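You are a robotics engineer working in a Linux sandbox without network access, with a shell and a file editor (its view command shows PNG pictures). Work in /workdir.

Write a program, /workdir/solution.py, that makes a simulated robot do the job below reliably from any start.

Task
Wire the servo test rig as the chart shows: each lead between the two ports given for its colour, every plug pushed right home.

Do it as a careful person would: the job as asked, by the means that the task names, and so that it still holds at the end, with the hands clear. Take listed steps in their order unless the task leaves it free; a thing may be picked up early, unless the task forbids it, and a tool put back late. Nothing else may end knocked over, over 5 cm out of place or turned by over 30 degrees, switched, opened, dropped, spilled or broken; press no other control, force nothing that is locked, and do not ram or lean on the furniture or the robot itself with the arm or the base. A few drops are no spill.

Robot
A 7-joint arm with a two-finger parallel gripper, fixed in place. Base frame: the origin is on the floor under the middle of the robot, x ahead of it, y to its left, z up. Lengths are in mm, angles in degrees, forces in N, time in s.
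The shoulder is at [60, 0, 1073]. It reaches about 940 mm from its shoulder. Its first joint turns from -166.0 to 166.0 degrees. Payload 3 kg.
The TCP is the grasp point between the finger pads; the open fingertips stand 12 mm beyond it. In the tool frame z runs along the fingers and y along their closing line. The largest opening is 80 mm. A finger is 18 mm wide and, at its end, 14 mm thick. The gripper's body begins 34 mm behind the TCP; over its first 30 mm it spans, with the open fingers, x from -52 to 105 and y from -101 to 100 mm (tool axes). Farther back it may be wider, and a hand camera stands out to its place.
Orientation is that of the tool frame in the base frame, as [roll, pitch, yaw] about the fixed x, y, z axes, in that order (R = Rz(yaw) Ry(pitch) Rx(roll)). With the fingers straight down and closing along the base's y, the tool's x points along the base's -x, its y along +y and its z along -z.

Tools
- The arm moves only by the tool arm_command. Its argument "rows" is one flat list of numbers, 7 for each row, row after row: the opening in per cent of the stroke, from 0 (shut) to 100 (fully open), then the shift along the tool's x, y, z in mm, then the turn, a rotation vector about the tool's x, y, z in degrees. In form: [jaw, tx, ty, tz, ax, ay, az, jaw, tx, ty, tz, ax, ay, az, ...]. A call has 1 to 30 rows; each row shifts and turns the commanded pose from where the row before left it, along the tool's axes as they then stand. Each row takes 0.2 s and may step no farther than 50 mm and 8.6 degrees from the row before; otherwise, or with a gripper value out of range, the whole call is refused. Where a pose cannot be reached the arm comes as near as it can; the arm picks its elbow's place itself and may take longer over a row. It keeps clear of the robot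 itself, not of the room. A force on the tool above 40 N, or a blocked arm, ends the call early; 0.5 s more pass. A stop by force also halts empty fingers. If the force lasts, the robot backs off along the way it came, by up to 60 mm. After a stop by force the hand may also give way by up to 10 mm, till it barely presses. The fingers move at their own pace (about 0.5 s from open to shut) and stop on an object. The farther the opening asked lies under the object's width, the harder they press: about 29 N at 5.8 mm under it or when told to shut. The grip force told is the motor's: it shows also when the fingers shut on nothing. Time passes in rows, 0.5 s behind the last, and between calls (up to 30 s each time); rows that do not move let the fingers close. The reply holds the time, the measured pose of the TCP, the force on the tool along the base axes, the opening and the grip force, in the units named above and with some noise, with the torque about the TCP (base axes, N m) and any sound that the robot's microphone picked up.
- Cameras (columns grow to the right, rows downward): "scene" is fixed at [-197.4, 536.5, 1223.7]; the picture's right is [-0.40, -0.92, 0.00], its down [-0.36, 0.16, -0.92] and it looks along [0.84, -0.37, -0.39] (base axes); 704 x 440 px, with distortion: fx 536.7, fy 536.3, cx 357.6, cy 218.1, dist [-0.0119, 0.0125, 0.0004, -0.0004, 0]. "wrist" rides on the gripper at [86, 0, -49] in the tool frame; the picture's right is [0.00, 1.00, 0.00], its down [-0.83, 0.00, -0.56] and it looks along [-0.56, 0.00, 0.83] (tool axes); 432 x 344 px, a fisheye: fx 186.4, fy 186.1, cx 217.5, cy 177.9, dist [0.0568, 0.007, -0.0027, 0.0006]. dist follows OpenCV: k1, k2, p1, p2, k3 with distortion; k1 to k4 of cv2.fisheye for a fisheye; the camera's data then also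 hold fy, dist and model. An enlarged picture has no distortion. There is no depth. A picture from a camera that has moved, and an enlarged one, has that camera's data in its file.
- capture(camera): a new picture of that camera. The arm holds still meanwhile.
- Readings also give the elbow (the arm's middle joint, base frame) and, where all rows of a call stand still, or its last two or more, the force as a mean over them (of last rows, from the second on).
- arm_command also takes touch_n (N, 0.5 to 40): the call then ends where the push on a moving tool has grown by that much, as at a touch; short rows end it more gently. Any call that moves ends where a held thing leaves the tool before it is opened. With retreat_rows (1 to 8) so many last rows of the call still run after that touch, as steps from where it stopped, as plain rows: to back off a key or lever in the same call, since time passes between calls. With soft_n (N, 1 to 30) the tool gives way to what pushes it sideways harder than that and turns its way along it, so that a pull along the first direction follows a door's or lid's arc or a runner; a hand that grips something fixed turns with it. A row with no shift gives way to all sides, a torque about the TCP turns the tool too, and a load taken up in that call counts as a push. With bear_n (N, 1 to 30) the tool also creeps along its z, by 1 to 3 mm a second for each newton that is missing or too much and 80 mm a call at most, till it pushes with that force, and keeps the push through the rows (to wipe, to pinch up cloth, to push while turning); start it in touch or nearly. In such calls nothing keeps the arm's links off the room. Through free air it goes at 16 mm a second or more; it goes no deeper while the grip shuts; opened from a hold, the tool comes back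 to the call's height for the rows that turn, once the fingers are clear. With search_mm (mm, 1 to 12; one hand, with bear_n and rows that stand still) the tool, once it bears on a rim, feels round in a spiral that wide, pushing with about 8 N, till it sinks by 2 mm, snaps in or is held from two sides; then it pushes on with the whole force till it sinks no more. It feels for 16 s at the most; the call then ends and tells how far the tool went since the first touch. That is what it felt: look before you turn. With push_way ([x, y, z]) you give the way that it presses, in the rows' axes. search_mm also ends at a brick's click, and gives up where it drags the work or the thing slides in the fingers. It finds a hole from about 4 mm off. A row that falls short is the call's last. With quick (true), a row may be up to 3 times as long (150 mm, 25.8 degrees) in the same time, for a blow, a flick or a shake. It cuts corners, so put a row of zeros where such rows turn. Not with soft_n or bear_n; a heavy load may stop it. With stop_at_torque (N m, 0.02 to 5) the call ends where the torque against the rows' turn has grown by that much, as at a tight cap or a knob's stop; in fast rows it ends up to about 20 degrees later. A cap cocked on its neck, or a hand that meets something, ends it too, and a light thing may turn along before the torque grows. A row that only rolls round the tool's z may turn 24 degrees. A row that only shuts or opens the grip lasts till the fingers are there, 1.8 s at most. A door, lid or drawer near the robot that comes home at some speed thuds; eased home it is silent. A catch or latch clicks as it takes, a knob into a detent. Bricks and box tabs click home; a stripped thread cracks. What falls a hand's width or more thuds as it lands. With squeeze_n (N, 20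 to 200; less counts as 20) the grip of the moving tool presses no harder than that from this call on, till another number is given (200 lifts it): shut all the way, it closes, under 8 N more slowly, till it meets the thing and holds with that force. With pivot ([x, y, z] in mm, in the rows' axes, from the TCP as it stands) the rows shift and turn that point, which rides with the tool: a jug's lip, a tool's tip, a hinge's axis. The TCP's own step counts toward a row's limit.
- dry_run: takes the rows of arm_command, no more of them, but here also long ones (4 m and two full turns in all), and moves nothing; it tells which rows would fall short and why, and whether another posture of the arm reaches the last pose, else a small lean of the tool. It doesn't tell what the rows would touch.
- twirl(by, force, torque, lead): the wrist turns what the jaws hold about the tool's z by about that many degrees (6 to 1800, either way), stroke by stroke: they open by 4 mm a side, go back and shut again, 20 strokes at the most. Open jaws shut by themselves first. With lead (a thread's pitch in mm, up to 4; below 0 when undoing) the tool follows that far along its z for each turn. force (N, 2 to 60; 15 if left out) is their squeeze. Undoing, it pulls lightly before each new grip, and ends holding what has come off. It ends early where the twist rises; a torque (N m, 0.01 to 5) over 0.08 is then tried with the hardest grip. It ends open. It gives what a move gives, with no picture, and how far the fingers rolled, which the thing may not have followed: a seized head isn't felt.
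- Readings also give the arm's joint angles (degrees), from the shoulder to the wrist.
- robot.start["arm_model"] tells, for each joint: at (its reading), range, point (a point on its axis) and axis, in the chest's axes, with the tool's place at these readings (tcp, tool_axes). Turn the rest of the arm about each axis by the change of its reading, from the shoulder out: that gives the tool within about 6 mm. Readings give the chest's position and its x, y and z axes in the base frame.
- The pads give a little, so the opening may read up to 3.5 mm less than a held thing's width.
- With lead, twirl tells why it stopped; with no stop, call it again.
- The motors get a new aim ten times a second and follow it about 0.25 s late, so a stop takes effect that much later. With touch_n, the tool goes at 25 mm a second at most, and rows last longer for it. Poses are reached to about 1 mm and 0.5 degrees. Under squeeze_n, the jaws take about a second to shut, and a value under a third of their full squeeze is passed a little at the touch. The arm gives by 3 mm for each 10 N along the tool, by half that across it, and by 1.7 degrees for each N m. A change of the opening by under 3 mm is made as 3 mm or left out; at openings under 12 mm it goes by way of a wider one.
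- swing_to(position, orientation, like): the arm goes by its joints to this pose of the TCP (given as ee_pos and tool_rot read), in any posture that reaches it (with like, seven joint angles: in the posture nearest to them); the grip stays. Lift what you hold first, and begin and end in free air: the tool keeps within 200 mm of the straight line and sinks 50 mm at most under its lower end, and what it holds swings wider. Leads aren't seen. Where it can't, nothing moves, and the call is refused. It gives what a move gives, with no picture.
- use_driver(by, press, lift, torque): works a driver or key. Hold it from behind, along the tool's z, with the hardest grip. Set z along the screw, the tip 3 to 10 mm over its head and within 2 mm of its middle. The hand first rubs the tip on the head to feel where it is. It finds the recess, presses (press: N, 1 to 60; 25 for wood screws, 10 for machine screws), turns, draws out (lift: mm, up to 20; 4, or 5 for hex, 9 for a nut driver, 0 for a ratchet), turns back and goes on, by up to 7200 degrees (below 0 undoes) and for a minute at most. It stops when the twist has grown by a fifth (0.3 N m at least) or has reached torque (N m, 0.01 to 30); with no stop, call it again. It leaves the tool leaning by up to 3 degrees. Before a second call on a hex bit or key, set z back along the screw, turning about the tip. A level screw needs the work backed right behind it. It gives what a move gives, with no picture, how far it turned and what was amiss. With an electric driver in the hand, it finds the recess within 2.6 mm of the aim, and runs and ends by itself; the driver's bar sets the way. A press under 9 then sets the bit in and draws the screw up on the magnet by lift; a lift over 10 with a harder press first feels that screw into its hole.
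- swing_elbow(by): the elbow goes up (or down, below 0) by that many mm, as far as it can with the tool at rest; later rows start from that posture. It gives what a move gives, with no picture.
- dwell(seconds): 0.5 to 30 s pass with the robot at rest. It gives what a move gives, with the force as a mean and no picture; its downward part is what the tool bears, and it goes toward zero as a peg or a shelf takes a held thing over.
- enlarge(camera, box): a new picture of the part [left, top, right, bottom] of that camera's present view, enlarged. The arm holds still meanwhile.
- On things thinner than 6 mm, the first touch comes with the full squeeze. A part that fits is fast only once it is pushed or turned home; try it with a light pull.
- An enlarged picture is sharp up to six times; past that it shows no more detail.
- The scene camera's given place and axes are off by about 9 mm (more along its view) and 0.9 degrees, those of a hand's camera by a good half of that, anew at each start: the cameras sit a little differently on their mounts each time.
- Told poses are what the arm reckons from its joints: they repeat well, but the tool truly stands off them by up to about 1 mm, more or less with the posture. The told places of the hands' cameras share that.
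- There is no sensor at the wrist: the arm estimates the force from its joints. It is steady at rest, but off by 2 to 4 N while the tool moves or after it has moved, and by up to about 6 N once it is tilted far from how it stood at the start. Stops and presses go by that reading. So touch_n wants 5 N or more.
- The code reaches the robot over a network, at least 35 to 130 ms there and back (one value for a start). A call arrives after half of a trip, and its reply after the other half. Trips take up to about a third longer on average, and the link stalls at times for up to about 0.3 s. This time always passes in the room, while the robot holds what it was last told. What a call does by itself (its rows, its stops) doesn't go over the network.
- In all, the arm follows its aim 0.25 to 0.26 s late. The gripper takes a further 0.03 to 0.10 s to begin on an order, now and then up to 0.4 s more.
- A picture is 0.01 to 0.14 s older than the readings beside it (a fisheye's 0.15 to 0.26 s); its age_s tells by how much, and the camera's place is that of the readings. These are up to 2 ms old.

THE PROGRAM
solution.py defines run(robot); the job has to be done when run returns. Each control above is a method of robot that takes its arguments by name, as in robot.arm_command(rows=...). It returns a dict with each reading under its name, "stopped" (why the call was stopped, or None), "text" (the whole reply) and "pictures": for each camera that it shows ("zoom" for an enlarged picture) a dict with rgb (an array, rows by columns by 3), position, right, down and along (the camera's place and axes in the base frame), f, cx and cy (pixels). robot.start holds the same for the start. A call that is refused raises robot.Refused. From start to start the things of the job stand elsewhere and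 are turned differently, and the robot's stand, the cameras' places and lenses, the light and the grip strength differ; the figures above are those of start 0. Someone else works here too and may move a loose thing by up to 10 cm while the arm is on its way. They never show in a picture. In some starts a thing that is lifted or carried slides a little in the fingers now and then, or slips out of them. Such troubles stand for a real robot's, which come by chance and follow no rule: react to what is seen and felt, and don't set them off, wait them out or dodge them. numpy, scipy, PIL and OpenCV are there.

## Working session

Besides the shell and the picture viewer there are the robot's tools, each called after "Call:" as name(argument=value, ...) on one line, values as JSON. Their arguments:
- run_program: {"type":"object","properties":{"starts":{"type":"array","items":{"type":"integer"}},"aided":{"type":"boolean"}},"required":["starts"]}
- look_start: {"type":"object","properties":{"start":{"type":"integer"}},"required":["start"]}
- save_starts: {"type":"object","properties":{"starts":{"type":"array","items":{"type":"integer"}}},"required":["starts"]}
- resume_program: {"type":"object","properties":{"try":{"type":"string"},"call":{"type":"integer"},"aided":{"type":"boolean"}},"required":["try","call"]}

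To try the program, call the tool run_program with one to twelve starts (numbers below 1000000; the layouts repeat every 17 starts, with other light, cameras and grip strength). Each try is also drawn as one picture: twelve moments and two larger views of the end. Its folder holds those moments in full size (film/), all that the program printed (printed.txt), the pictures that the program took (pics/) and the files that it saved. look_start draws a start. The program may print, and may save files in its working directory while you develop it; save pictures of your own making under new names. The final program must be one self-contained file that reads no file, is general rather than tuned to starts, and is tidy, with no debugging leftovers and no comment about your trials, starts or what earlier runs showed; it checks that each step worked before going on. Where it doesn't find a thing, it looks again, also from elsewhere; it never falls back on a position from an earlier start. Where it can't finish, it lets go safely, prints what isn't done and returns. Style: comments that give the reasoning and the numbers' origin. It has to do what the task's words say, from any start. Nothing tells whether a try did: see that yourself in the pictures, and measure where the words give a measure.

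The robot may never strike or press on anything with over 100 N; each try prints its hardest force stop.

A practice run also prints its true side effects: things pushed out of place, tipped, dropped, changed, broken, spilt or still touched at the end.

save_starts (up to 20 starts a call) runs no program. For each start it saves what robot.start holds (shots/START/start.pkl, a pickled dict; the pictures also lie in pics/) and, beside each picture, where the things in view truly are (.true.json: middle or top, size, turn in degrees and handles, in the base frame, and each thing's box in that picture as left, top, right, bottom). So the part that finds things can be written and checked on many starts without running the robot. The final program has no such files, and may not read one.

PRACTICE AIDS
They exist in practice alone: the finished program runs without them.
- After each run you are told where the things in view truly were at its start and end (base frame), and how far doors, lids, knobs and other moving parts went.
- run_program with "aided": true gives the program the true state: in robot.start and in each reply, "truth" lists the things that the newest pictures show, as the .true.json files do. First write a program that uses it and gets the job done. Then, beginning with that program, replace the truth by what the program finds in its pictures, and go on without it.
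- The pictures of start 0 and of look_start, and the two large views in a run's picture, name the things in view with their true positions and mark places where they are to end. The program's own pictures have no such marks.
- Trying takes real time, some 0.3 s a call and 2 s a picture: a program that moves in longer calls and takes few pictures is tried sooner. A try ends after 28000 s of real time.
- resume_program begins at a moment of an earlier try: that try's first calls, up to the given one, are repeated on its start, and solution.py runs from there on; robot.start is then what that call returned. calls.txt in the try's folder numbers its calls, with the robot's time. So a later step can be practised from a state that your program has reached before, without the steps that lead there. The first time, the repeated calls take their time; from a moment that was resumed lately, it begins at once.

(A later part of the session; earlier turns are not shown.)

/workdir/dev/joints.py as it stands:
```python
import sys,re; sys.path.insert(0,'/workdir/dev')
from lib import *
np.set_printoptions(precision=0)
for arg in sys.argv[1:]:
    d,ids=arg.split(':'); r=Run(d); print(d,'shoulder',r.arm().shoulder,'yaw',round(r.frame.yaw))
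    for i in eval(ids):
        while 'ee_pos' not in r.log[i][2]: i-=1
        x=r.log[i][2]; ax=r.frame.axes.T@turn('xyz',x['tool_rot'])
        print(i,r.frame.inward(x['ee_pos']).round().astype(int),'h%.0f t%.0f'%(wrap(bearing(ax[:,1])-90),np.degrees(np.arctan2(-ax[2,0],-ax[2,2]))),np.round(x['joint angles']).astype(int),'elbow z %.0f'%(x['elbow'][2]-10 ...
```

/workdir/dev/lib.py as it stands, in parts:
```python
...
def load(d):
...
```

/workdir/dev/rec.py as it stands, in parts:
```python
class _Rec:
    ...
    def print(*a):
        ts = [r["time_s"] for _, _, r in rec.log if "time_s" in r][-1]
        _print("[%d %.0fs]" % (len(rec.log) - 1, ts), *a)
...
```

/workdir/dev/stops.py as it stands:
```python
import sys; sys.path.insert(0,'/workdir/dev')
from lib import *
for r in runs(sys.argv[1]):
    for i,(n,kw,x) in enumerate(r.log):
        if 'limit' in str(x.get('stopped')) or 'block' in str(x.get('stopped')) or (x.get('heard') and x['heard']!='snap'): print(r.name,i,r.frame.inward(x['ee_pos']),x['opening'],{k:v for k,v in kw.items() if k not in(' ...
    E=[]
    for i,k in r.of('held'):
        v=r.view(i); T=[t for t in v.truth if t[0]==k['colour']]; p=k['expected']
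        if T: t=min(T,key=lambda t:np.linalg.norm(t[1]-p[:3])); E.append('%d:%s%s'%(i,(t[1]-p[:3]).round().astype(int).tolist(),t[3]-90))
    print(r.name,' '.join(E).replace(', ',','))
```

```bash
cd /workdir && cut -c1-170 runs/010_start13/printed.txt | head -4; python3 - <<'EOF'
import pickle
l=pickle.load(open('/workdir/runs/009_start13/log.pkl','rb'))
print(l[165][2]['text'][-400:])
EOF
```

```text
start 450.2 [437.1, -381.3, 1002.9] [179.9, -11.9, -180.0] [68.4, -22.8, -105.7, 117.1, -31.0, 70.0, -22.4] [81.0, -162.0, 1355.9] None | time_s: 450.2 / ee_pos: [437.1, 
swing 454.1 [437.4, -381.0, 1002.8] [-179.9, -12.1, -179.8] [-35.8, 7.1, -7.2, 118.6, -8.3, 63.3, -38.8] [152.0, -79.1, 1376.0] None | time_s: 454.1 / ee_pos: [437.4, -38
still 455.3 [437.4, -381.0, 1003.1] [-179.8, -12.1, -179.8] [-35.7, 7.1, -7.2, 118.7, -8.3, 63.3, -38.8] [151.0, -79.1, 1377.1] None | time_s: 455.3 / ee_pos: [437.4, -38
swing 456.1 [437.4, -381.0, 1003.0] [-179.8, -12.1, -179.8] [-35.7, 7.1, -7.2, 118.7, -8.3, 63.3, -38.8] [151.9, -79.1, 1375.8] None | time_s: 456.1 / ee_pos: [437.4, -38

tool_rot: [179.9, -11.9, 180.0]
force: [-0.7, -1.2, 0.8]
mean force: [-0.66, -1.61, 0.83]
torque: [0.3, 0.06, -0.1]
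opening: 79.9
finger_force: 0.1
joint angles: [68.4, -22.8, -105.7, 117.1, -31.0, 70.0, -22.5]
elbow: [81.2, -162.1, 1356.1]
joints allow a turn about the tool's z of: [150.0, -210.0]
chest position: [0.0, -0.1, 1073.0]
chest axes: [[1.0, 0.0, 0.0], [0.0, 1.0, 0.0], [0.0, 0.0, 1.0]]
```

```bash
cd /workdir && grep -h -E "hoist failed|carry failed|caught|lifted False|drawn" runs/009_*/printed.txt /dev/null | wc -l; for d in runs/009_*; do echo "## $d"; grep -E "hoist failed|carry failed|caught|lifted False|drawn" $d/printed.txt | sed -E 's/stopped in row.*//; s/ +/ /g' | cut -c1-110; done; python3 dev/stops.py 009 | cut -c1-200
```

```text
57
## runs/009_start1
[353 741s] caught [-1.6 3.5 -0.5]
[356 745s] caught [-3.3 2.5 -0.6]
[359 750s] caught [-0.6 -1.4 0.9]
[405 823s] caught [-3. 3.7 1.3]
[408 827s] caught [-0.7 1.7 -2.1]
[411 832s] caught [-0.8 -1.1 -0.3]
[456 905s] caught [-2.7 6.4 -0.1]
[459 908s] caught [-1.6 2.7 -1.2]
[462 912s] caught [-1. -0.6 1.2]
[507 986s] caught [-3.5 4.9 1.7]
[510 988s] caught [-1.1 3.8 -2.2]
[513 993s] caught [-1.4 0.1 0.9]
[553 1055s] caught [-1.7 5.7 -0.2]
[556 1059s] caught [-1.5 2.1 -2.3]
[559 1064s] caught [-2.3 -0.1 1.2]
[604 1138s] caught [-3.4 5.7 0.2]
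[607 1141s] caught [-0.9 2.2 -1.4]
[610 1145s] caught [-1.4 -1.6 0.1]
[781 1608s] carry failed [-64.2 267.8 78.4] [-2.1 1.2 0.8] 11.2 None
[785 1628s] caught [-0.8 1.3 -0.1]
[788 1634s] caught [-1.7 1.1 0.1]
[791 1640s] caught [-1.3 -0.8 0.5]
[1026 2172s] caught [-1.1 2.2 1.9]
[1029 2177s] caught [0.1 0.9 0.4]
[1032 2182s] caught [-0.8 0.1 0.9]
[1045 2205s] caught [-1.2 -0.1 0.6]
[1048 2210s] caught [-2.1 1.6 0.5]
[1051 2215s] caught [-0.5 1.3 1.2]
[1064 2238s] caught [-1.1 1.3 0.3]
[1067 2243s] caught [-1.6 0.9 1.2]
[1070 2248s] caught [-2.2 0.5 0.7]
## runs/009_start11
[126 288s] caught [ 0.5 0.8 -0.1]
[129 294s] caught [-0.1 1.5 -1.4]
[132 299s] caught [ 0.1 -1.1 -0.9]
[163 341s] caught [ 0.2 2.2 -2.7]
[166 346s] caught [-0.6 0.8 -1.5]
[169 350s] caught [0.1 2.1 0.3]
## runs/009_start12
[206 484s] hoist failed [-169.1 -120.4 130.4] [ 6.9 -2.1 -4.2] 11.0 
[207 488s] drawn [-191.3 -120.1 61.9] 11.0 
[210 496s] caught [ 6.9 -0.7 -1.1]
[213 507s] caught [ 6.6 -0.6 0.3]
[505 1123s] caught [1. 0.1 0.6]
[508 1128s] caught [ 1.2 -0.6 0.3]
[511 1132s] caught [ 0.8 -0.5 -1. ]
## runs/009_start13
## runs/009_start14
## runs/009_start15
[370 891s] carry failed [-116.8 20.6 88.5] [2.3 6. 0. ] 10.7 
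## runs/009_start4
[347 816s] hoist failed [-154.8 167.9 141.1] [ 6.6 0.9 -5.8] 11.1 
[348 821s] drawn [-178.2 168.1 62.3] 11.1 
[382 878s] lifted False 11.1 [ 6.2 -0.8 -1. ]
[385 884s] caught [ 7.8 -0.1 -4. ]
[388 895s] caught [ 8.8 0.4 -2. ]
[453 1001s] lifted False 11.1 [ 7.4 -0.6 -0.8]
[456 1009s] caught [ 7.4 0.1 -1.3]
[459 1021s] caught [12. -0.8 -3.3]
[462 1027s] caught [ 6.4 -0.2 -1.4]
## runs/009_start6
## runs/009_start7
## runs/009_start8
[403 976s] caught [-2.6 0.2 -0.4]
[406 980s] caught [-0.8 1.3 -1.5]
[409 984s] caught [-3. -1.7 -1.8]
## runs/009_start9
009/1 874 [-78.4  -1.1  50. ] 11.2 {'touch_n': 30.0} None pop
009/1 1315 [-79.1  -0.9  49.9] 11.2 {'touch_n': 30.0} None pop
009/1 1436 [-78.3 231.8  50.6] 11.2 {'touch_n': 30.0} None pop
009/1 39:[-1,0,1]0 60:[1,0,-1]0 96:[-2,-1,-1]6 141:[4,-3,1]4 226:[-2,0,0]0 257:[-1,-1,1]-1 278:[-1,0,-1]-1 684:[-1,-1,0]3 705:[1,-2,0]-1 731:[-1,-1,-1]-3 757:[-1,-1,0]-4 807:[-1,-1,-3]-3 833:[-1,-1,0]
009/11 493 [-77.9 231.5  49.9] 11.2 {'touch_n': 30.0} None pop
009/11 39:[1,-1,1]0 60:[7,-1,1]2 90:[-1,-1,1]-1 235:[1,1,0]-5 326:[-1,-1,0]0 347:[1,-1,1]-1 385:[0,-1,2]1 406:[2,-1,2]-1 436:[0,-1,1]1 457:[6,-4,1]-1 495:[1,-1,0]0
009/12 217 [-172.9  -87.3  123.7] 79.6 {} stopped in row 3: the force on the tool passed its limit at 56 N (the readings a thud
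009/12 219 [-163.3  -86.5  137.9] 79.4 {} stopped in row 3: the force on the tool passed its limit at 46 N (the readings a None
009/12 221 [-156.3  -75.4  138.8] 79.0 {} stopped in row 3: the force on the tool passed its limit at 46 N (the readings a None
009/12 223 [-183.4 -244.4  262.7] 80.0 {} None pop
009/12 603 [-79.5 230.4  48.8] 11.0 {'touch_n': 30.0} None pop
009/12 39:[1,-1,1]-1 60:[0,0,0]-1 141:[0,0,1]0 162:[3,3,0]-1 243:[1,0,1]1 264:[1,0,0]1 295:[0,0,1]-1 316:[0,-1,1]0 428:[5,6,0]2 469:[3,-3,-1]2 605:[2,0,1]0
009/13 450 [-78.5 231.6  51. ] 11.3 {'touch_n': 30.0} None pop
009/13 39:[0,1,1]3 60:[-2,0,0]-1 96:[2,0,1]9 123:[5,3,0]2 151:[9,2,-1]-1 197:[6,-1,0]0 227:[0,0,1]-1 248:[9,0,0]0 279:[1,0,0]3 300:[-1,0,1]-1 342:[5,-3,0]-1 363:[-1,0,1]-1 452:[0,0,0]0
009/14 368 [-79.1 230.9  50. ] 11.1 {'touch_n': 30.0} None pop
009/14 91:[1,1,0]3 112:[0,0,0]-1 143:[1,0,-1]5 182:[1,0,0]0 211:[0,1,0]0 232:[0,0,0]-1 260:[0,0,-3]3 281:[0,0,0]-1 310:[0,0,0]-1 332:[7,0,1]3 370:[1,0,0]0
009/15 375 [-124.3   16.8  109.6] 37.8 {} stopped in row 3: the force on the tool passed its limit at 47 N (the readings a None
009/15 381 [-126.    22.7  104.4] 47.5 {} None pop
009/15 471 [-78.1 269.   50.3] 11.1 {'touch_n': 30.0} None pop
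009/15 535 [-78.1 231.8  50.6] 11.1 {'touch_n': 30.0} None pop
009/15 40:[-1,0,2]1 65:[0,1,0]1 97:[-1,1,1]1 118:[0,0,1]0 146:[-1,0,1]0 167:[3,-3,1]0 197:[-2,0,2]0 218:[7,1,0]2 300:[0,0,2]0 435:[2,0,-1]1 478:[-3,0,-1]1 499:[0,1,0]-1 537:[-2,1,0]0
009/4 464 [-166.8  110.3   69.5] 30.6 {} stopped in row 4: the force on the tool passed its limit at 41 N (the readings a pop
009/4 550 [-77.8 -55.1  50.1] 11.1 {'touch_n': 30.0} None pop
009/4 569 [-79.   -0.4  50.2] 11.1 {'touch_n': 30.0} None pop
009/4 699 [-80.4 230.7  49.7] 11.1 {'touch_n': 30.0} None pop
009/4 40:[0,1,0]0 67:[-1,0,0]2 95:[0,0,0]1 116:[6,0,-1]1 147:[1,1,-1]3 168:[-1,1,0]-1 198:[2,0,-1]3 219:[2,0,0]-1 488:[1,0,0]-1 557:[-1,0,0]0 577:[0,0,0]3 612:[5,-3,-2]1 642:[-1,0,0]-1 663:[6,0,-1]1 7
009/6 440 [-79.3 231.7  50.2] 11.3 {'touch_n': 30.0} None pop
009/6 39:[1,-1,0]0 60:[-1,0,-2]-1 114:[0,0,1]2 153:[-1,0,-1]-4 185:[1,0,0]5 206:[1,1,0]-2 235:[1,0,1]0 256:[2,1,0]-1 383:[1,0,0]0 404:[6,3,0]-1 442:[1,1,0]0
009/7 147 [-96.1 -47.5 539. ] 11.4 {'touch_n': 10.0} None thud
009/7 172 [-260.   -58.1   15.5] 18.2 {} stopped in row 1: the force on the tool passed its limit at 40 N (the readings a None
009/7 369 [-169.6   20.6   14.8] 14.2 {} stopped in row 1: the force on the tool passed its limit at 40 N (the readings a None
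009/7 455 [-79.  103.6  49.6] 11.4 {'touch_n': 30.0} None pop
009/7 594 [-78.5 231.2  50.5] 11.4 {'touch_n': 30.0} None pop
009/7 40:[1,0,2]6 74:[4,3,1]4 102:[1,0,2]0 123:[-1,0,2]-1 153:[1,0,3]2 175:[13,0,1]-15 304:[1,0,1]0 325:[1,-1,1]-1 351:[1,-1,2]1 372:[8,0,1]2 462:[1,0,3]0 558:[-1,0,0]3 596:[1,0,2]0
009/8 39:[0,0,2]1 60:[1,0,0]-1 91:[0,0,1]0 116:[-1,0,1]3 147:[2,0,0]4 172:[5,1,0]0 197:[1,-1,-1]-2 226:[1,0,0]-1 247:[1,-1,-1]-1 346:[0,0,0]0 367:[7,0,-1]0
009/9 418 [-79.2 231.2  50.2] 11.2 {'touch_n': 30.0} None pop
009/9 39:[1,1,1]0 60:[10,3,-1]6 90:[0,0,1]0 132:[0,1,0]1 220:[1,-1,2]1 243:[2,1,0]0 272:[0,1,0]-2 293:[1,0,0]-1 360:[1,3,-2]-4 382:[0,0,-1]-1 420:[1,-1,1]0
```

```bash
cd /workdir && python3 dev/brief.py 009,008,007 | grep -E "NOSNAP|OUT|##" | sed -E 's/^([0-9]+ [a-z]+ \[[0-9, ]+\]).*\|([0-9]+ -?[0-9]+ -?[0-9]+ \[[^]]*\] c[0-9.]+)/\1 \2/' | cut -c1-330 | grep -v -E "^##" | grep -E "NOSNAP.*NOSNAP|OUT"; grep -n "rest_at\|arm.go\|OVERVIEW" src/40_rig.py src/45_chart.py; cat dev/calls.py
```

```text
692 black [0] 698 -4 0 [-210 174 14 73 0] c0.0 |11.2 |e-8.3 |b[-23.8 -2.2 0.8] NOSNAP |s[-22.8 -3.1 1.7] NOSNAP |laid [-205 200 70 -0 -1.3]!
718 black [0] 724 -4 0 [-204 205 14 8 0] c0.0 |11.2 |e-4.5 |b[-20.2 -1.9 0.5] NOSNAP |s[-19.9 -2.9 1.4] NOSNAP |laid [-205 200 70 0 -0.4]!
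794 black [0] 800 -4 0 [-212 283 14 14 0] c0.0 |11.2 |e-5.1 |b[-21.3 -2.9 0.3] NOSNAP |s[-20.4 -3.5 0.7] NOSNAP |laid [-205 200 70 -0 -0.5]!
820 black [0] 826 -1 0 [-204 201 15 -3 5] c0.2 |11.2 |e5.2 |b[-9.8 1.8 0.1] NOSNAP |s[-9 1.5 0.2] NOSNAP |laid [-205 200 70 0 4.2]!
844 check |OUT 0 None |OUT 1 None |OUT 2 None |OUT 3 3.0 |REPLUG 5! |regrip 11.2! |pulled True [-78.4 -1.1 50] [0.1 1 2.5] 11.2! |l5 [-190 220] |e-1.1 |s[-1.2 1.7 0.7]
971 red [1, 2] 989 -4 0 [-264 298 14 -171 0] c5.1 sweep |11.0 |l1 [-130 140] |e-5.5 |s[15.4 1.7 4.4] NOSNAP sank |b[15.6 1.6 4.6] NOSNAP |OUT 1 None
1099 black [0] 1105 2 0 [-306 228 24 164 20] c0.4 |11.0 |e-15.3 |b[-31.1 -2 1.7] NOSNAP |s[-30.6 -2.7 1.5] NOSNAP |laid [-170 235 70 -0 -1.1]!
1125 black [0] 1131 -4 0 [-175 251 14 -9 0] c0.0 |11.2 |e-2.3 |b[-18 -2 1.4] NOSNAP |s[-17.6 -3 1.2] NOSNAP |laid [-170 235 70 -0 0.4]!
1151 black [0] 1157 -4 0 [-173 237 14 -13 0] c0.0 |11.2 |e-2.5 |b[-18.5 -1.9 0.4] NOSNAP |s[-18 -3.3 1] NOSNAP |laid [-170 235 70 0 -0.1]!
1177 black [0] 1183 2 0 [-166 236 14 -8 0] c0.4 |11.2 |e-9.6 |b[-25.4 -2 1.3] NOSNAP |s[-25 -3.1 2.2] NOSNAP |laid [-170 235 70 -0 0.2]!
1203 black [0] 1215 -4 0 [-179 237 14 -9 0] c0.0 |11.2 |e-0.5 |b[-17.5 -1.3 0.3] NOSNAP |s[-17.3 -3.7 -4.7] NOSNAP |laid [-170 235 70 -0 0.9]!
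1235 black [0] 1241 -4 12 [-172 236 14 1 0] c0.9 |11.2 |e-2.3 |b[-18.2 -1.5 0.3] NOSNAP |s[-18 -2.6 1.4] NOSNAP |laid [-170 235 70 -0 0.4]!
1261 black [0] 1267 -4 -12 [-172 237 14 -22 0] c0.9 |11.2 |e-4.9 |b[-20.2 -2.1 1.2] NOSNAP |s[-19.9 -3.1 1] NOSNAP |laid [-170 235 70 0 -0.2]!
1285 check |OUT 0 None |OUT 1 None |OUT 2 None |OUT 3 3.0 |REPLUG 5! |regrip 11.2! |pulled True [-79.1 -0.9 49.9] [-1.3 0.1 1.9] 11.2! |l5 [-140 280] |e9.0 |b[-0.5 1.7 -0.2]
204 white [4] 216 2 0 [-143 -4 16 -83 15] c2.6 |11.2 |e-1.8 |s[-10.7 -1.7 2.9] NOSNAP sank |b[-8.1 -2.1 1.9] NOSNAP |OUT 4 8.5 |regrip 11.2! |b[-5.7 0.6 -0.3] NOSNAP |s[-0.3 0.4 1.3]
475 check |OUT 7 None |REPLUG 10! |caught [1 0.1 0.6]! |caught [1.2 -0.6 0.3]! |caught [0.8 -0.5 -1]!
72 white [3, 4] 84 -4 0 [-62 -195 14 -5 0] c0.0 |11.3 |l3 [-140 20] |e-0.6 |s[-11.7 -0.6 -3.4] NOSNAP sank |b[-11.3 -0.6 -3.8] NOSNAP |OUT 3 None
441 check |OUT 5 None |REPLUG 0! |regrip 11.2! |pulled True [-78.1 269 50.3] [1.6 0.6 -0.2] 11.1! |l5 [-140 280] |e9.5 |b[0.9 -0.1 0.8]
520 check |OUT 0 None |OUT 11 None |REPLUG 6! |regrip 11.1! |pulled True [-77.8 -55.1 50.1] [1.1 -1.3 0.4] 11.1! |l6 [-140 -270] |e10.7 |b[0.4 -0.6 -0.7] |REPLUG 5! |regrip 11.1! |pulled True [-79 -0.4 50.2] [0.6 0 -0.5] 11.1! |l5 [-140 300] |e6.2 |s[-4.8 -0.9 0.1] NOSNAP |laid [-190 -35 70 0 0]!
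425 check |OUT 4 None |REPLUG 3! |regrip 11.4! |pulled True [-79 103.6 49.6] [0.2 1.4 -0.1] 11.4! |l3 [-140 20] |e8.9 |b[1.4 -0.5 -1.1]
52 white [3] |58 -4 0 [-138.2 99.9 15.1 84 -7] floor 2.0 gap 19 c0.0 [0 0 0] |11.3 |e7.4 |b[-3.2 -1.7 -0.9] NOSNAP |b[-2.8 -1.7 -1] NOSNAP |seated? white 3 [-11.2 -0.3 -0.4 0 0 -14] 0.62!
135 white [4] |141 -4 0 [-157 10.8 14.7 -81.8 5] floor 2.0 gap 20 c0.0 [0 0 0] |11.2 |e-3.2 |s[-9.8 -2 2.2] NOSNAP sank |b[-9.7 -2.1 2.3] NOSNAP |b[-9.7 -2.1 2.3] NOSNAP |seated? white 4 [-8 1.2 -0.1 0 0 6.9] 0.62!
258 green [8, 9] |264 -4 0 [-205.1 -244.3 14.1 -1 0] floor 2.1 gap 22 c0.0 [0 0 0] |11.2 |l9 [-160 -80] |e-1.0 |s[-6.4 -0.9 0.1] NOSNAP sank |b[-6.1 -1.2 0.3] NOSNAP |b[-5.9 -1.2 0.3] NOSNAP |seated? green 9 [-6.2 -0.2 0.1 0 0 -1] 0.81!
205 yellow [6, 11] |211 -4 0 [-56.1 47.9 16.4 -9.4 20] floor 2.0 gap 19 c0.5 [0 0 0] |11.1 |l6 [-140 -270] |e-0.1 |s[-9.2 -1.2 4.3] NOSNAP sank |b[-9.1 -1.3 4.4] NOSNAP |b[-9 -1.3 4.4] NOSNAP |seated? yellow 6 [-9.9 0.2 0 0 0 -2.2] 0.86!
341 blue [7] |347 -4 0 [-193.3 -57.6 14 62.3 0] floor 2.0 gap 19 c0.0 [0 0 0] |11.0 |e8.9 |b[-5.3 0.1 -0.1] NOSNAP |b[-5.1 0.1 -0.1] NOSNAP |seated? blue 7 [-6.1 -0.3 -0 0 0 0.1] 0.85! |seated [0, 1, 2, 3, 4, 5, 6, 7, 8, 9, 10, 11]!
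src/40_rig.py:103:OVERVIEW = pose([-150, 0, 240], 0, 5)
src/40_rig.py:120:            arm.go(pose([*OVERVIEW[:2], max(arm.hand[2], OVERVIEW[2])], *OVERVIEW[3:]), OVERVIEW,
src/40_rig.py:132:            arm.go(pose(arm.shoulder + 400 * direction(azimuth), azimuth), settle=2)
src/40_rig.py:142:            arm.rest_at(arm.viewpoint(np.add(camera, [0, 0, rise]), heading, tilt))
src/45_chart.py:31:        arm.rest_at(arm.viewpoint([-170, y, 330], 0, 28))
import sys,pickle,numpy as np
np.set_printoptions(precision=1,suppress=True,linewidth=200)
log=pickle.load(open('/workdir/runs/'+sys.argv[1]+'/log.pkl','rb'))
for i in range(int(sys.argv[2]),int(sys.argv[3])+1):
    n,kw,r=log[i]
    if n!='arm_command': print(i,n,kw); continue
    rows=np.reshape(kw['rows'],(-1,7))
    print(i,r['time_s'],len(rows),rows[:,1:].sum(0),{k:v for k,v in kw.items() if k not in('rows','push_way')},r['ee_pos'],r['tool_rot'],r['force'],r['opening'],[k+':'+str(r[k])[:150] for k in r if k not in('time_s','ee_pos','tool_rot','force','torque','opening','finger_force','joint angles','elbow','chest position','chest axes','text','pictures','truth','stopped','mean force')], *([r['joint angles']] if len(sys.argv)>4 else []))
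```

```bash
cd /workdir && cat src/40_rig.py src/45_chart.py
```

```text
# --------------------------------------------------------------------- rig

def rig_from_lids(view, table_z):
    """The rig's frame, roughly, from the blue and the yellow lid side by side.
    `view` is in the base frame. Gives (seen share of the lids, frame) or None."""
    cell, white = 4.0, view.white()
    grid = level_grid(np.arange(-600, 1200, cell), np.arange(-1200, 1200, cell), table_z + BOX_TOP)
    blue = (colour_masks(view.sample(grid), white)["blue"] & view.shows(grid)).astype(np.uint8)
    # Closing fills the lettering; opening wipes out leads and plugs.
    blue = cv2.morphologyEx(cv2.morphologyEx(blue, cv2.MORPH_CLOSE, disc(9)), cv2.MORPH_OPEN, disc(9))
    labels, count = ndimage.label(blue)
    lids = {colour: level_grid(np.linspace(-46, 46, 7), np.linspace(-half, half, 9) + y, 0).reshape(-1, 3)
            for colour, half, y in (("blue", 98, 0.0), ("yellow", 46, YELLOW_TOP[1] - BLUE_TOP[1]))}
    shifts = level_grid(np.arange(-48, 49, 6), np.arange(-48, 49, 6), 0).reshape(-1, 1, 3)
    found = []
    for patch in (grid[labels == i] for i in range(1, count + 1)):
        if not 6000 < len(patch) * cell ** 2 < 50000:
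            continue
        middles = patch.mean(0) + shifts
        # The rig's face is turned toward the robot.
        for yaw in bearing(patch.mean(0)) + np.arange(-60, 61, 2):
            share = np.prod([colour_masks(view.sample(middles + lid @ turn("z", yaw).T), white)[colour].mean(1)
                             for colour, lid in lids.items()], axis=0)
            origin = middles[share.argmax(), 0] - turn("z", yaw) @ [*BLUE_TOP, BOX_TOP]
            found.append((share.max(), Frame(origin, wrap(yaw))))
    return max((f for f in found if f[0] > 0.15), key=lambda f: f[0], default=None)


def match_socket_row(view):
    """Searches near the view's frame for the row of twelve coloured rings.
    Gives (rings matched, shift, yaw)."""
    cell, white = 1.5, view.white()
    xs, ys = np.arange(-45, 45, cell), np.arange(-375, 375, cell)
    middles = np.flatnonzero(np.abs(ys) < 60)
    beside = int(round(16 / cell))       # the pale panel between two rings
    best = (0.0, np.zeros(3), 0.0)
    for yaw in np.arange(-10, 10.1, 0.5):
        rgb = cv2.blur(view.sample(level_grid(xs, ys, PORT_Z) @ turn("z", yaw).T) / white, (7, 7))
        r, g, b = np.moveaxis(rgb, 2, 0)
        panel = np.minimum(np.roll(b, beside, 1), np.roll(b, -beside, 1)) + 1.0
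        contrast = {"red": r - g, "yellow": g - b, "black": panel - rgb.max(2)}
        rings = {c: np.tanh(np.minimum(v, panel - b).clip(0) / panel / 0.25) for c, v in contrast.items()}
        score = sum(rings[c][:, middles + int(round(y / cell))] for c, y in zip(PORT_RINGS, PORT_Y))
        i, j = np.unravel_index(score.argmax(), score.shape)
        if score[i, j] > best[0]:
            best = (score[i, j], turn("z", yaw) @ [xs[i], ys[middles[j]], 0.0], yaw)
    return best


def ring_middle(view, port, reach):
    """The pixel at the middle of a socket's ring, looked for within `reach` mm
    of where it should be; None unless most of a clean circle is seen."""
    middle = PORTS[port].copy()
    if not view.shows(middle + [[0, 11, 11], [0, -11, 11], [0, 11, -11], [0, -11, -11]]).all():
        return None
    # Red, yellow and black are all dark in the blue channel, and the panel is pale.
    cell = 0.5
    span = np.arange(-reach - 12, reach + 12.01, cell)
    patch = view.sample(middle + level_grid(span, span, 0)[..., [2, 0, 1]])[..., 2]
    span = np.arange(-12, 12.01, cell)
    template = (np.hypot(*np.meshgrid(span, span)) > RING_RADIUS).astype(np.float32)
    _, likeness, _, (j, i) = cv2.minMaxLoc(cv2.matchTemplate(patch.copy(), template, cv2.TM_CCOEFF_NORMED))
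    if likeness < 0.6:
        return None
    middle[1:] += np.array([i, j]) * cell - reach
    angles = np.linspace(0, 2 * np.pi, 48, endpoint=False)
    spokes = np.c_[np.zeros(48), np.cos(angles), np.sin(angles)]
    radii = np.arange(RING_RADIUS - 2.5, RING_RADIUS + 2.5, 0.05)
    profile = view.sample(middle + radii[:, None] * spokes[:, None])[..., 2]
    edge = radii[ndimage.gaussian_filter1d(profile, 8, axis=1, order=1).argmax(1)]
    fit = least_squares(lambda c: c[0] + spokes[:, 1:] @ c[1:] - edge, [RING_RADIUS, 0, 0],
                        loss="cauchy", f_scale=0.15)
    if np.mean(np.abs(fit.fun) < 0.45) < 0.75 or abs(fit.x[0] - RING_RADIUS) > 1.0:
        return None
    return view.project(middle + [0, *fit.x[1:]])


def ring_sightings(view, reach, ports=range(12)):
    seen = [(port, ring_middle(view, port, reach)) for port in ports]
    return [(port, uv) for port, uv in seen if uv is not None]


# Spread of the camera's mounting error after the data sheet (most along its
# view), and of the focal length.
MOUNT_SPREAD = np.array([4.0, 4.0, 8.0, 0.5, 0.5, 0.5, 0.4])


def adjust(sightings, frame, mount, table_z):
    """Fits the rig's frame and the camera's mount to the rings seen in several
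    pictures. Gives both and the median miss in pixels."""
    def misses(x):
        moved = frame.moved(x[:3], x[3])
        return np.concatenate([(View(picture, moved, x[4:]).project(PORTS[[p for p, _ in rings]])
                                - [uv for _, uv in rings]).ravel() for picture, rings in sightings if rings])

    def cost(x):
        return np.r_[misses(x) / 0.5, x[4:] / MOUNT_SPREAD, (frame.origin[2] + x[2] - table_z) / 5.0]

    x = least_squares(cost, np.r_[np.zeros(4), mount], loss="soft_l1", f_scale=2.0).x
    return frame.moved(x[:3], x[3]), x[4:], np.median(np.abs(misses(x)))


OVERVIEW = pose([-150, 0, 240], 0, 5)
# The camera's place, the heading, the tilt and the sockets looked at. The poses
# turn about two axes, which is what tells the camera's shift from the rig's.
CALIBRATION = (([-180, 100, 185], 35, 0, (0, 3)), ([-150, 235, 160], -25, -5, (0, 3)),
               ([-175, 50, 160], 0, 20, (2, 6)), ([-160, -165, 160], 25, 0, (6, 9)),
               ([-180, -115, 180], -35, 5, (8, 11)))


def find_rig(arm):
    """Sets the arm's working frame on the rig, to within a few millimetres."""
    table_z = arm.shoulder_in_base[2] - SHOULDER_HEIGHT
    views = [View(picture, Frame()) for picture in arm.robot.start["pictures"].values()]
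    # If the first pictures do not show the rig, the hand looks round from high up.
    for azimuth in (0, 50, -50, 100, -100, None):
        guesses = [g for g in (rig_from_lids(v, table_z) for v in views) if g]
        for _, frame in sorted(guesses, key=lambda g: -g[0]):
            arm.frame = frame
            arm.go(pose([*OVERVIEW[:2], max(arm.hand[2], OVERVIEW[2])], *OVERVIEW[3:]), OVERVIEW,
                   gap=STROKE, settle=2)
            picture = arm.capture().picture
            closer = rig_from_lids(View(picture, Frame()), table_z)
            frame = closer[1] if closer else frame
            matched, shift, yaw = match_socket_row(View(picture, frame))
            print("match", matched, shift, yaw)  # DEV
            if matched > 6.5:
                arm.frame = frame.moved(shift, yaw)
                return
        if azimuth is not None:
            arm.frame = Frame()
            arm.go(pose(arm.shoulder + 400 * direction(azimuth), azimuth), settle=2)
            views = [arm.capture("wrist"), arm.capture("scene")]
    raise GiveUp("the rig was not found")


def calibrate(arm):
    """Finds how the hand camera sits on its mount, and the rig exactly."""
    table_z, sightings = arm.frame.origin[2], []
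    for rise in (0, 20):
        for camera, heading, tilt, ends in CALIBRATION:
            arm.rest_at(arm.viewpoint(np.add(camera, [0, 0, rise]), heading, tilt))
            view = arm.zoom(PORTS[list(ends)] + [[0, 25, 0], [0, -25, 0]])
            rings = ring_sightings(view, reach=12)
            if len(rings) >= 2:
                sightings.append((view.picture, rings))
                arm.frame, arm.mount, miss = adjust(sightings, arm.frame, arm.mount, table_z)
        print("cal", len(sightings), arm.frame.origin.round(1), round(arm.frame.yaw, 2), arm.mount.round(2), round(miss, 2))  # DEV
        if len(sightings) >= 4 and miss < 1.0:
            return
    raise GiveUp("the sockets could not be measured")


# ------------------------------------------------------------------- chart

# The chart stands behind the rig, leaning back. It draws the sockets as a row of
# dots, slightly reduced, and each lead as a line that leaves its dots downward.
CHART_DOTS = np.c_[np.full(12, 205.0), 0.917 * PORT_Y, np.full(12, 228.0)]
CHART_DOWN = turn("y", 32) @ [0.0, 0.0, -1.0]


def line_colour(view, port):
    """The colour of the 5 mm line under a dot of the chart, or None."""
    cell = 0.5
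    strip = (CHART_DOTS[port] + np.arange(18, 29)[:, None, None] * CHART_DOWN
             + np.arange(-14, 14.01, cell)[:, None] * [0, 1, 0])
    if not view.shows(strip).all():
        return None
    across = np.median(view.sample(strip), axis=0, keepdims=True)
    paper = np.percentile(across, 80, axis=(0, 1))
    for colour, mask in colour_masks(across, paper / paper.mean()).items():
        if mask.sum() * cell >= 3:
            return colour
    shade = (across / paper).mean(2)[0]
    if ndimage.binary_erosion(shade < 0.5, iterations=4).any():
        return "black"
    # White is drawn as two thin outlines.
    return "white" if ndimage.label(shade < 0.82)[1] == 2 else None


def read_chart(arm):
    """For each colour, its two sockets from left to right."""
    for y in (0, 70, -70):
        arm.rest_at(arm.viewpoint([-170, y, 330], 0, 28))
        lines = []
        for ports in (range(6), range(6, 12)):
            view = arm.zoom(CHART_DOTS[[ports[0], ports[-1]]] + 20 * CHART_DOWN + [[0, 35, 0], [0, -35, 0]])
            lines += [line_colour(view, port) for port in ports]
        print("chart", lines)  # DEV
        if all(lines.count(colour) == 2 for colour in COLOURS):
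            return {colour: [port for port in range(12) if lines[port] == colour] for colour in COLOURS}
    raise GiveUp("the chart could not be read")
```

```bash
cd /workdir && python3 dev/joints.py "009_start11:[72,78,80,82,84,86,88,90,92,94,96,98,100,104,108,112,116,120,122,124]" "009_start9:[332,338,344,348,350,352,354,356,358,360,364,369]" | cut -c1-200
```

```text
009_start11 shoulder [-579.  281.  334.] yaw -45
71 [-186  244  265] h0 t-12 [-78 -16  27 143   7  64 -11] elbow z 324
77 [-132 -199  101] h-0 t0 [-104   37   13  102  -11   42  -40] elbow z 205
80 [-134 -201   37] h-6 t-0 [-101   44    9  101  -11   36  -34] elbow z 172
82 [-134 -201   16] h-6 t-0 [-100   46    9  100  -11   35  -34] elbow z 159
84 [-161 -196  541] h0 t-0 [-102   20   12   62   -4  100  -47] elbow z 271
85 [-161 -196  541] h0 t-0 [-102   20   12   62   -4  100  -47] elbow z 271
88 [-267   67  278] h0 t-0 [-90 -26  10 153   5  53 -39] elbow z 319
89 [-59 103  55] h0 t-0 [-78  29  13 126 -15  27  -8] elbow z 237
92 [-18 104  53] h0 t-1 [-77  34  15 116 -16  33  -7] elbow z 215
94 [-28 103  94] h0 t-0 [-79  28  16 120 -14  34  -9] elbow z 243
95 [-25 102 102] h0 t1 [-79  27  16 121 -13  33  -9] elbow z 247
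97 [-187   30  264] h0 t-12 [-88  -4  12 132  -6  62 -28] elbow z 320
99 [-67  52 115] h-0 t0 [-85  22  16 125 -10  34 -17] elbow z 262
103 [-146   -3  101] h-0 t0 [-93  19  14 134  -9  28 -27] elbow z 273
107 [ 12 133 116] h-0 t-0 [-76  29  17 114 -13  39  -6] elbow z 239
111 [-290  201  115] h-0 t-0 [-79 -14  24 174  16  20 -26] elbow z 325
115 [-362  140  102] h-0 t0 [-136  -56   88  174   83   56  -83] elbow z 182 ('joint 4 at its end ', '10.0 mm and 0.0 degrees')
119 [ 11 208 116] h-0 t-0 [-164  -91   91  111   91   90  -50] elbow z -7 ('joint 1 at its end ', '37.0 mm and 0.0 degrees')
121 [-68 153 101] h0 t0 [-161  -84   96  126   89   82  -62] elbow z 24
124 [-115   77   40] h-45 t8 [-164  -95  102  132  106   77  -27] elbow z -45
009_start9 shoulder [-561.  139.  333.] yaw 0
331 [-186 -242  263] h-0 t-12 [-27   7 -17 119  -7  63 -40] elbow z 304
337 [ -8   4 116] h0 t0 [-14  22   0 123   0  34 -14] elbow z 260
343 [-32 -21 116] h0 t-0 [-16  20  -1 127   1  33 -17] elbow z 267
348 [-117   18   40] h-48 t20 [ 22  28 -35 151 -15 -11  56] elbow z 245
350 [-116   41   28] h-48 t20 [ 26  31 -34 150 -12 -12  58] elbow z 236
352 [-115   40   17] h-48 t20 [ 24  33 -32 150 -12 -13  59] elbow z 227
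354 [-149   82  540] h-0 t-0 [ 126   30 -147  112   16   94  -24] elbow z 307
355 [-149   82  540] h-0 t-0 [ 126   30 -147  112   16   94  -24] elbow z 307
358 [-224  -60  327] h-0 t-0 [ 110   33 -144  146   21   64  -48] elbow z 301
359 [ -65 -265   52] h0 t16 [ 114  -41 -155  114  -14   16  -35] elbow z 189
364 [ -22 -269   54] h0 t14 [ 116  -46 -153  104  -18   26  -30] elbow z 165
368 [-185  -48  264] h-0 t-12 [ 100   19 -126  139   10   63  -35] elbow z 315
```

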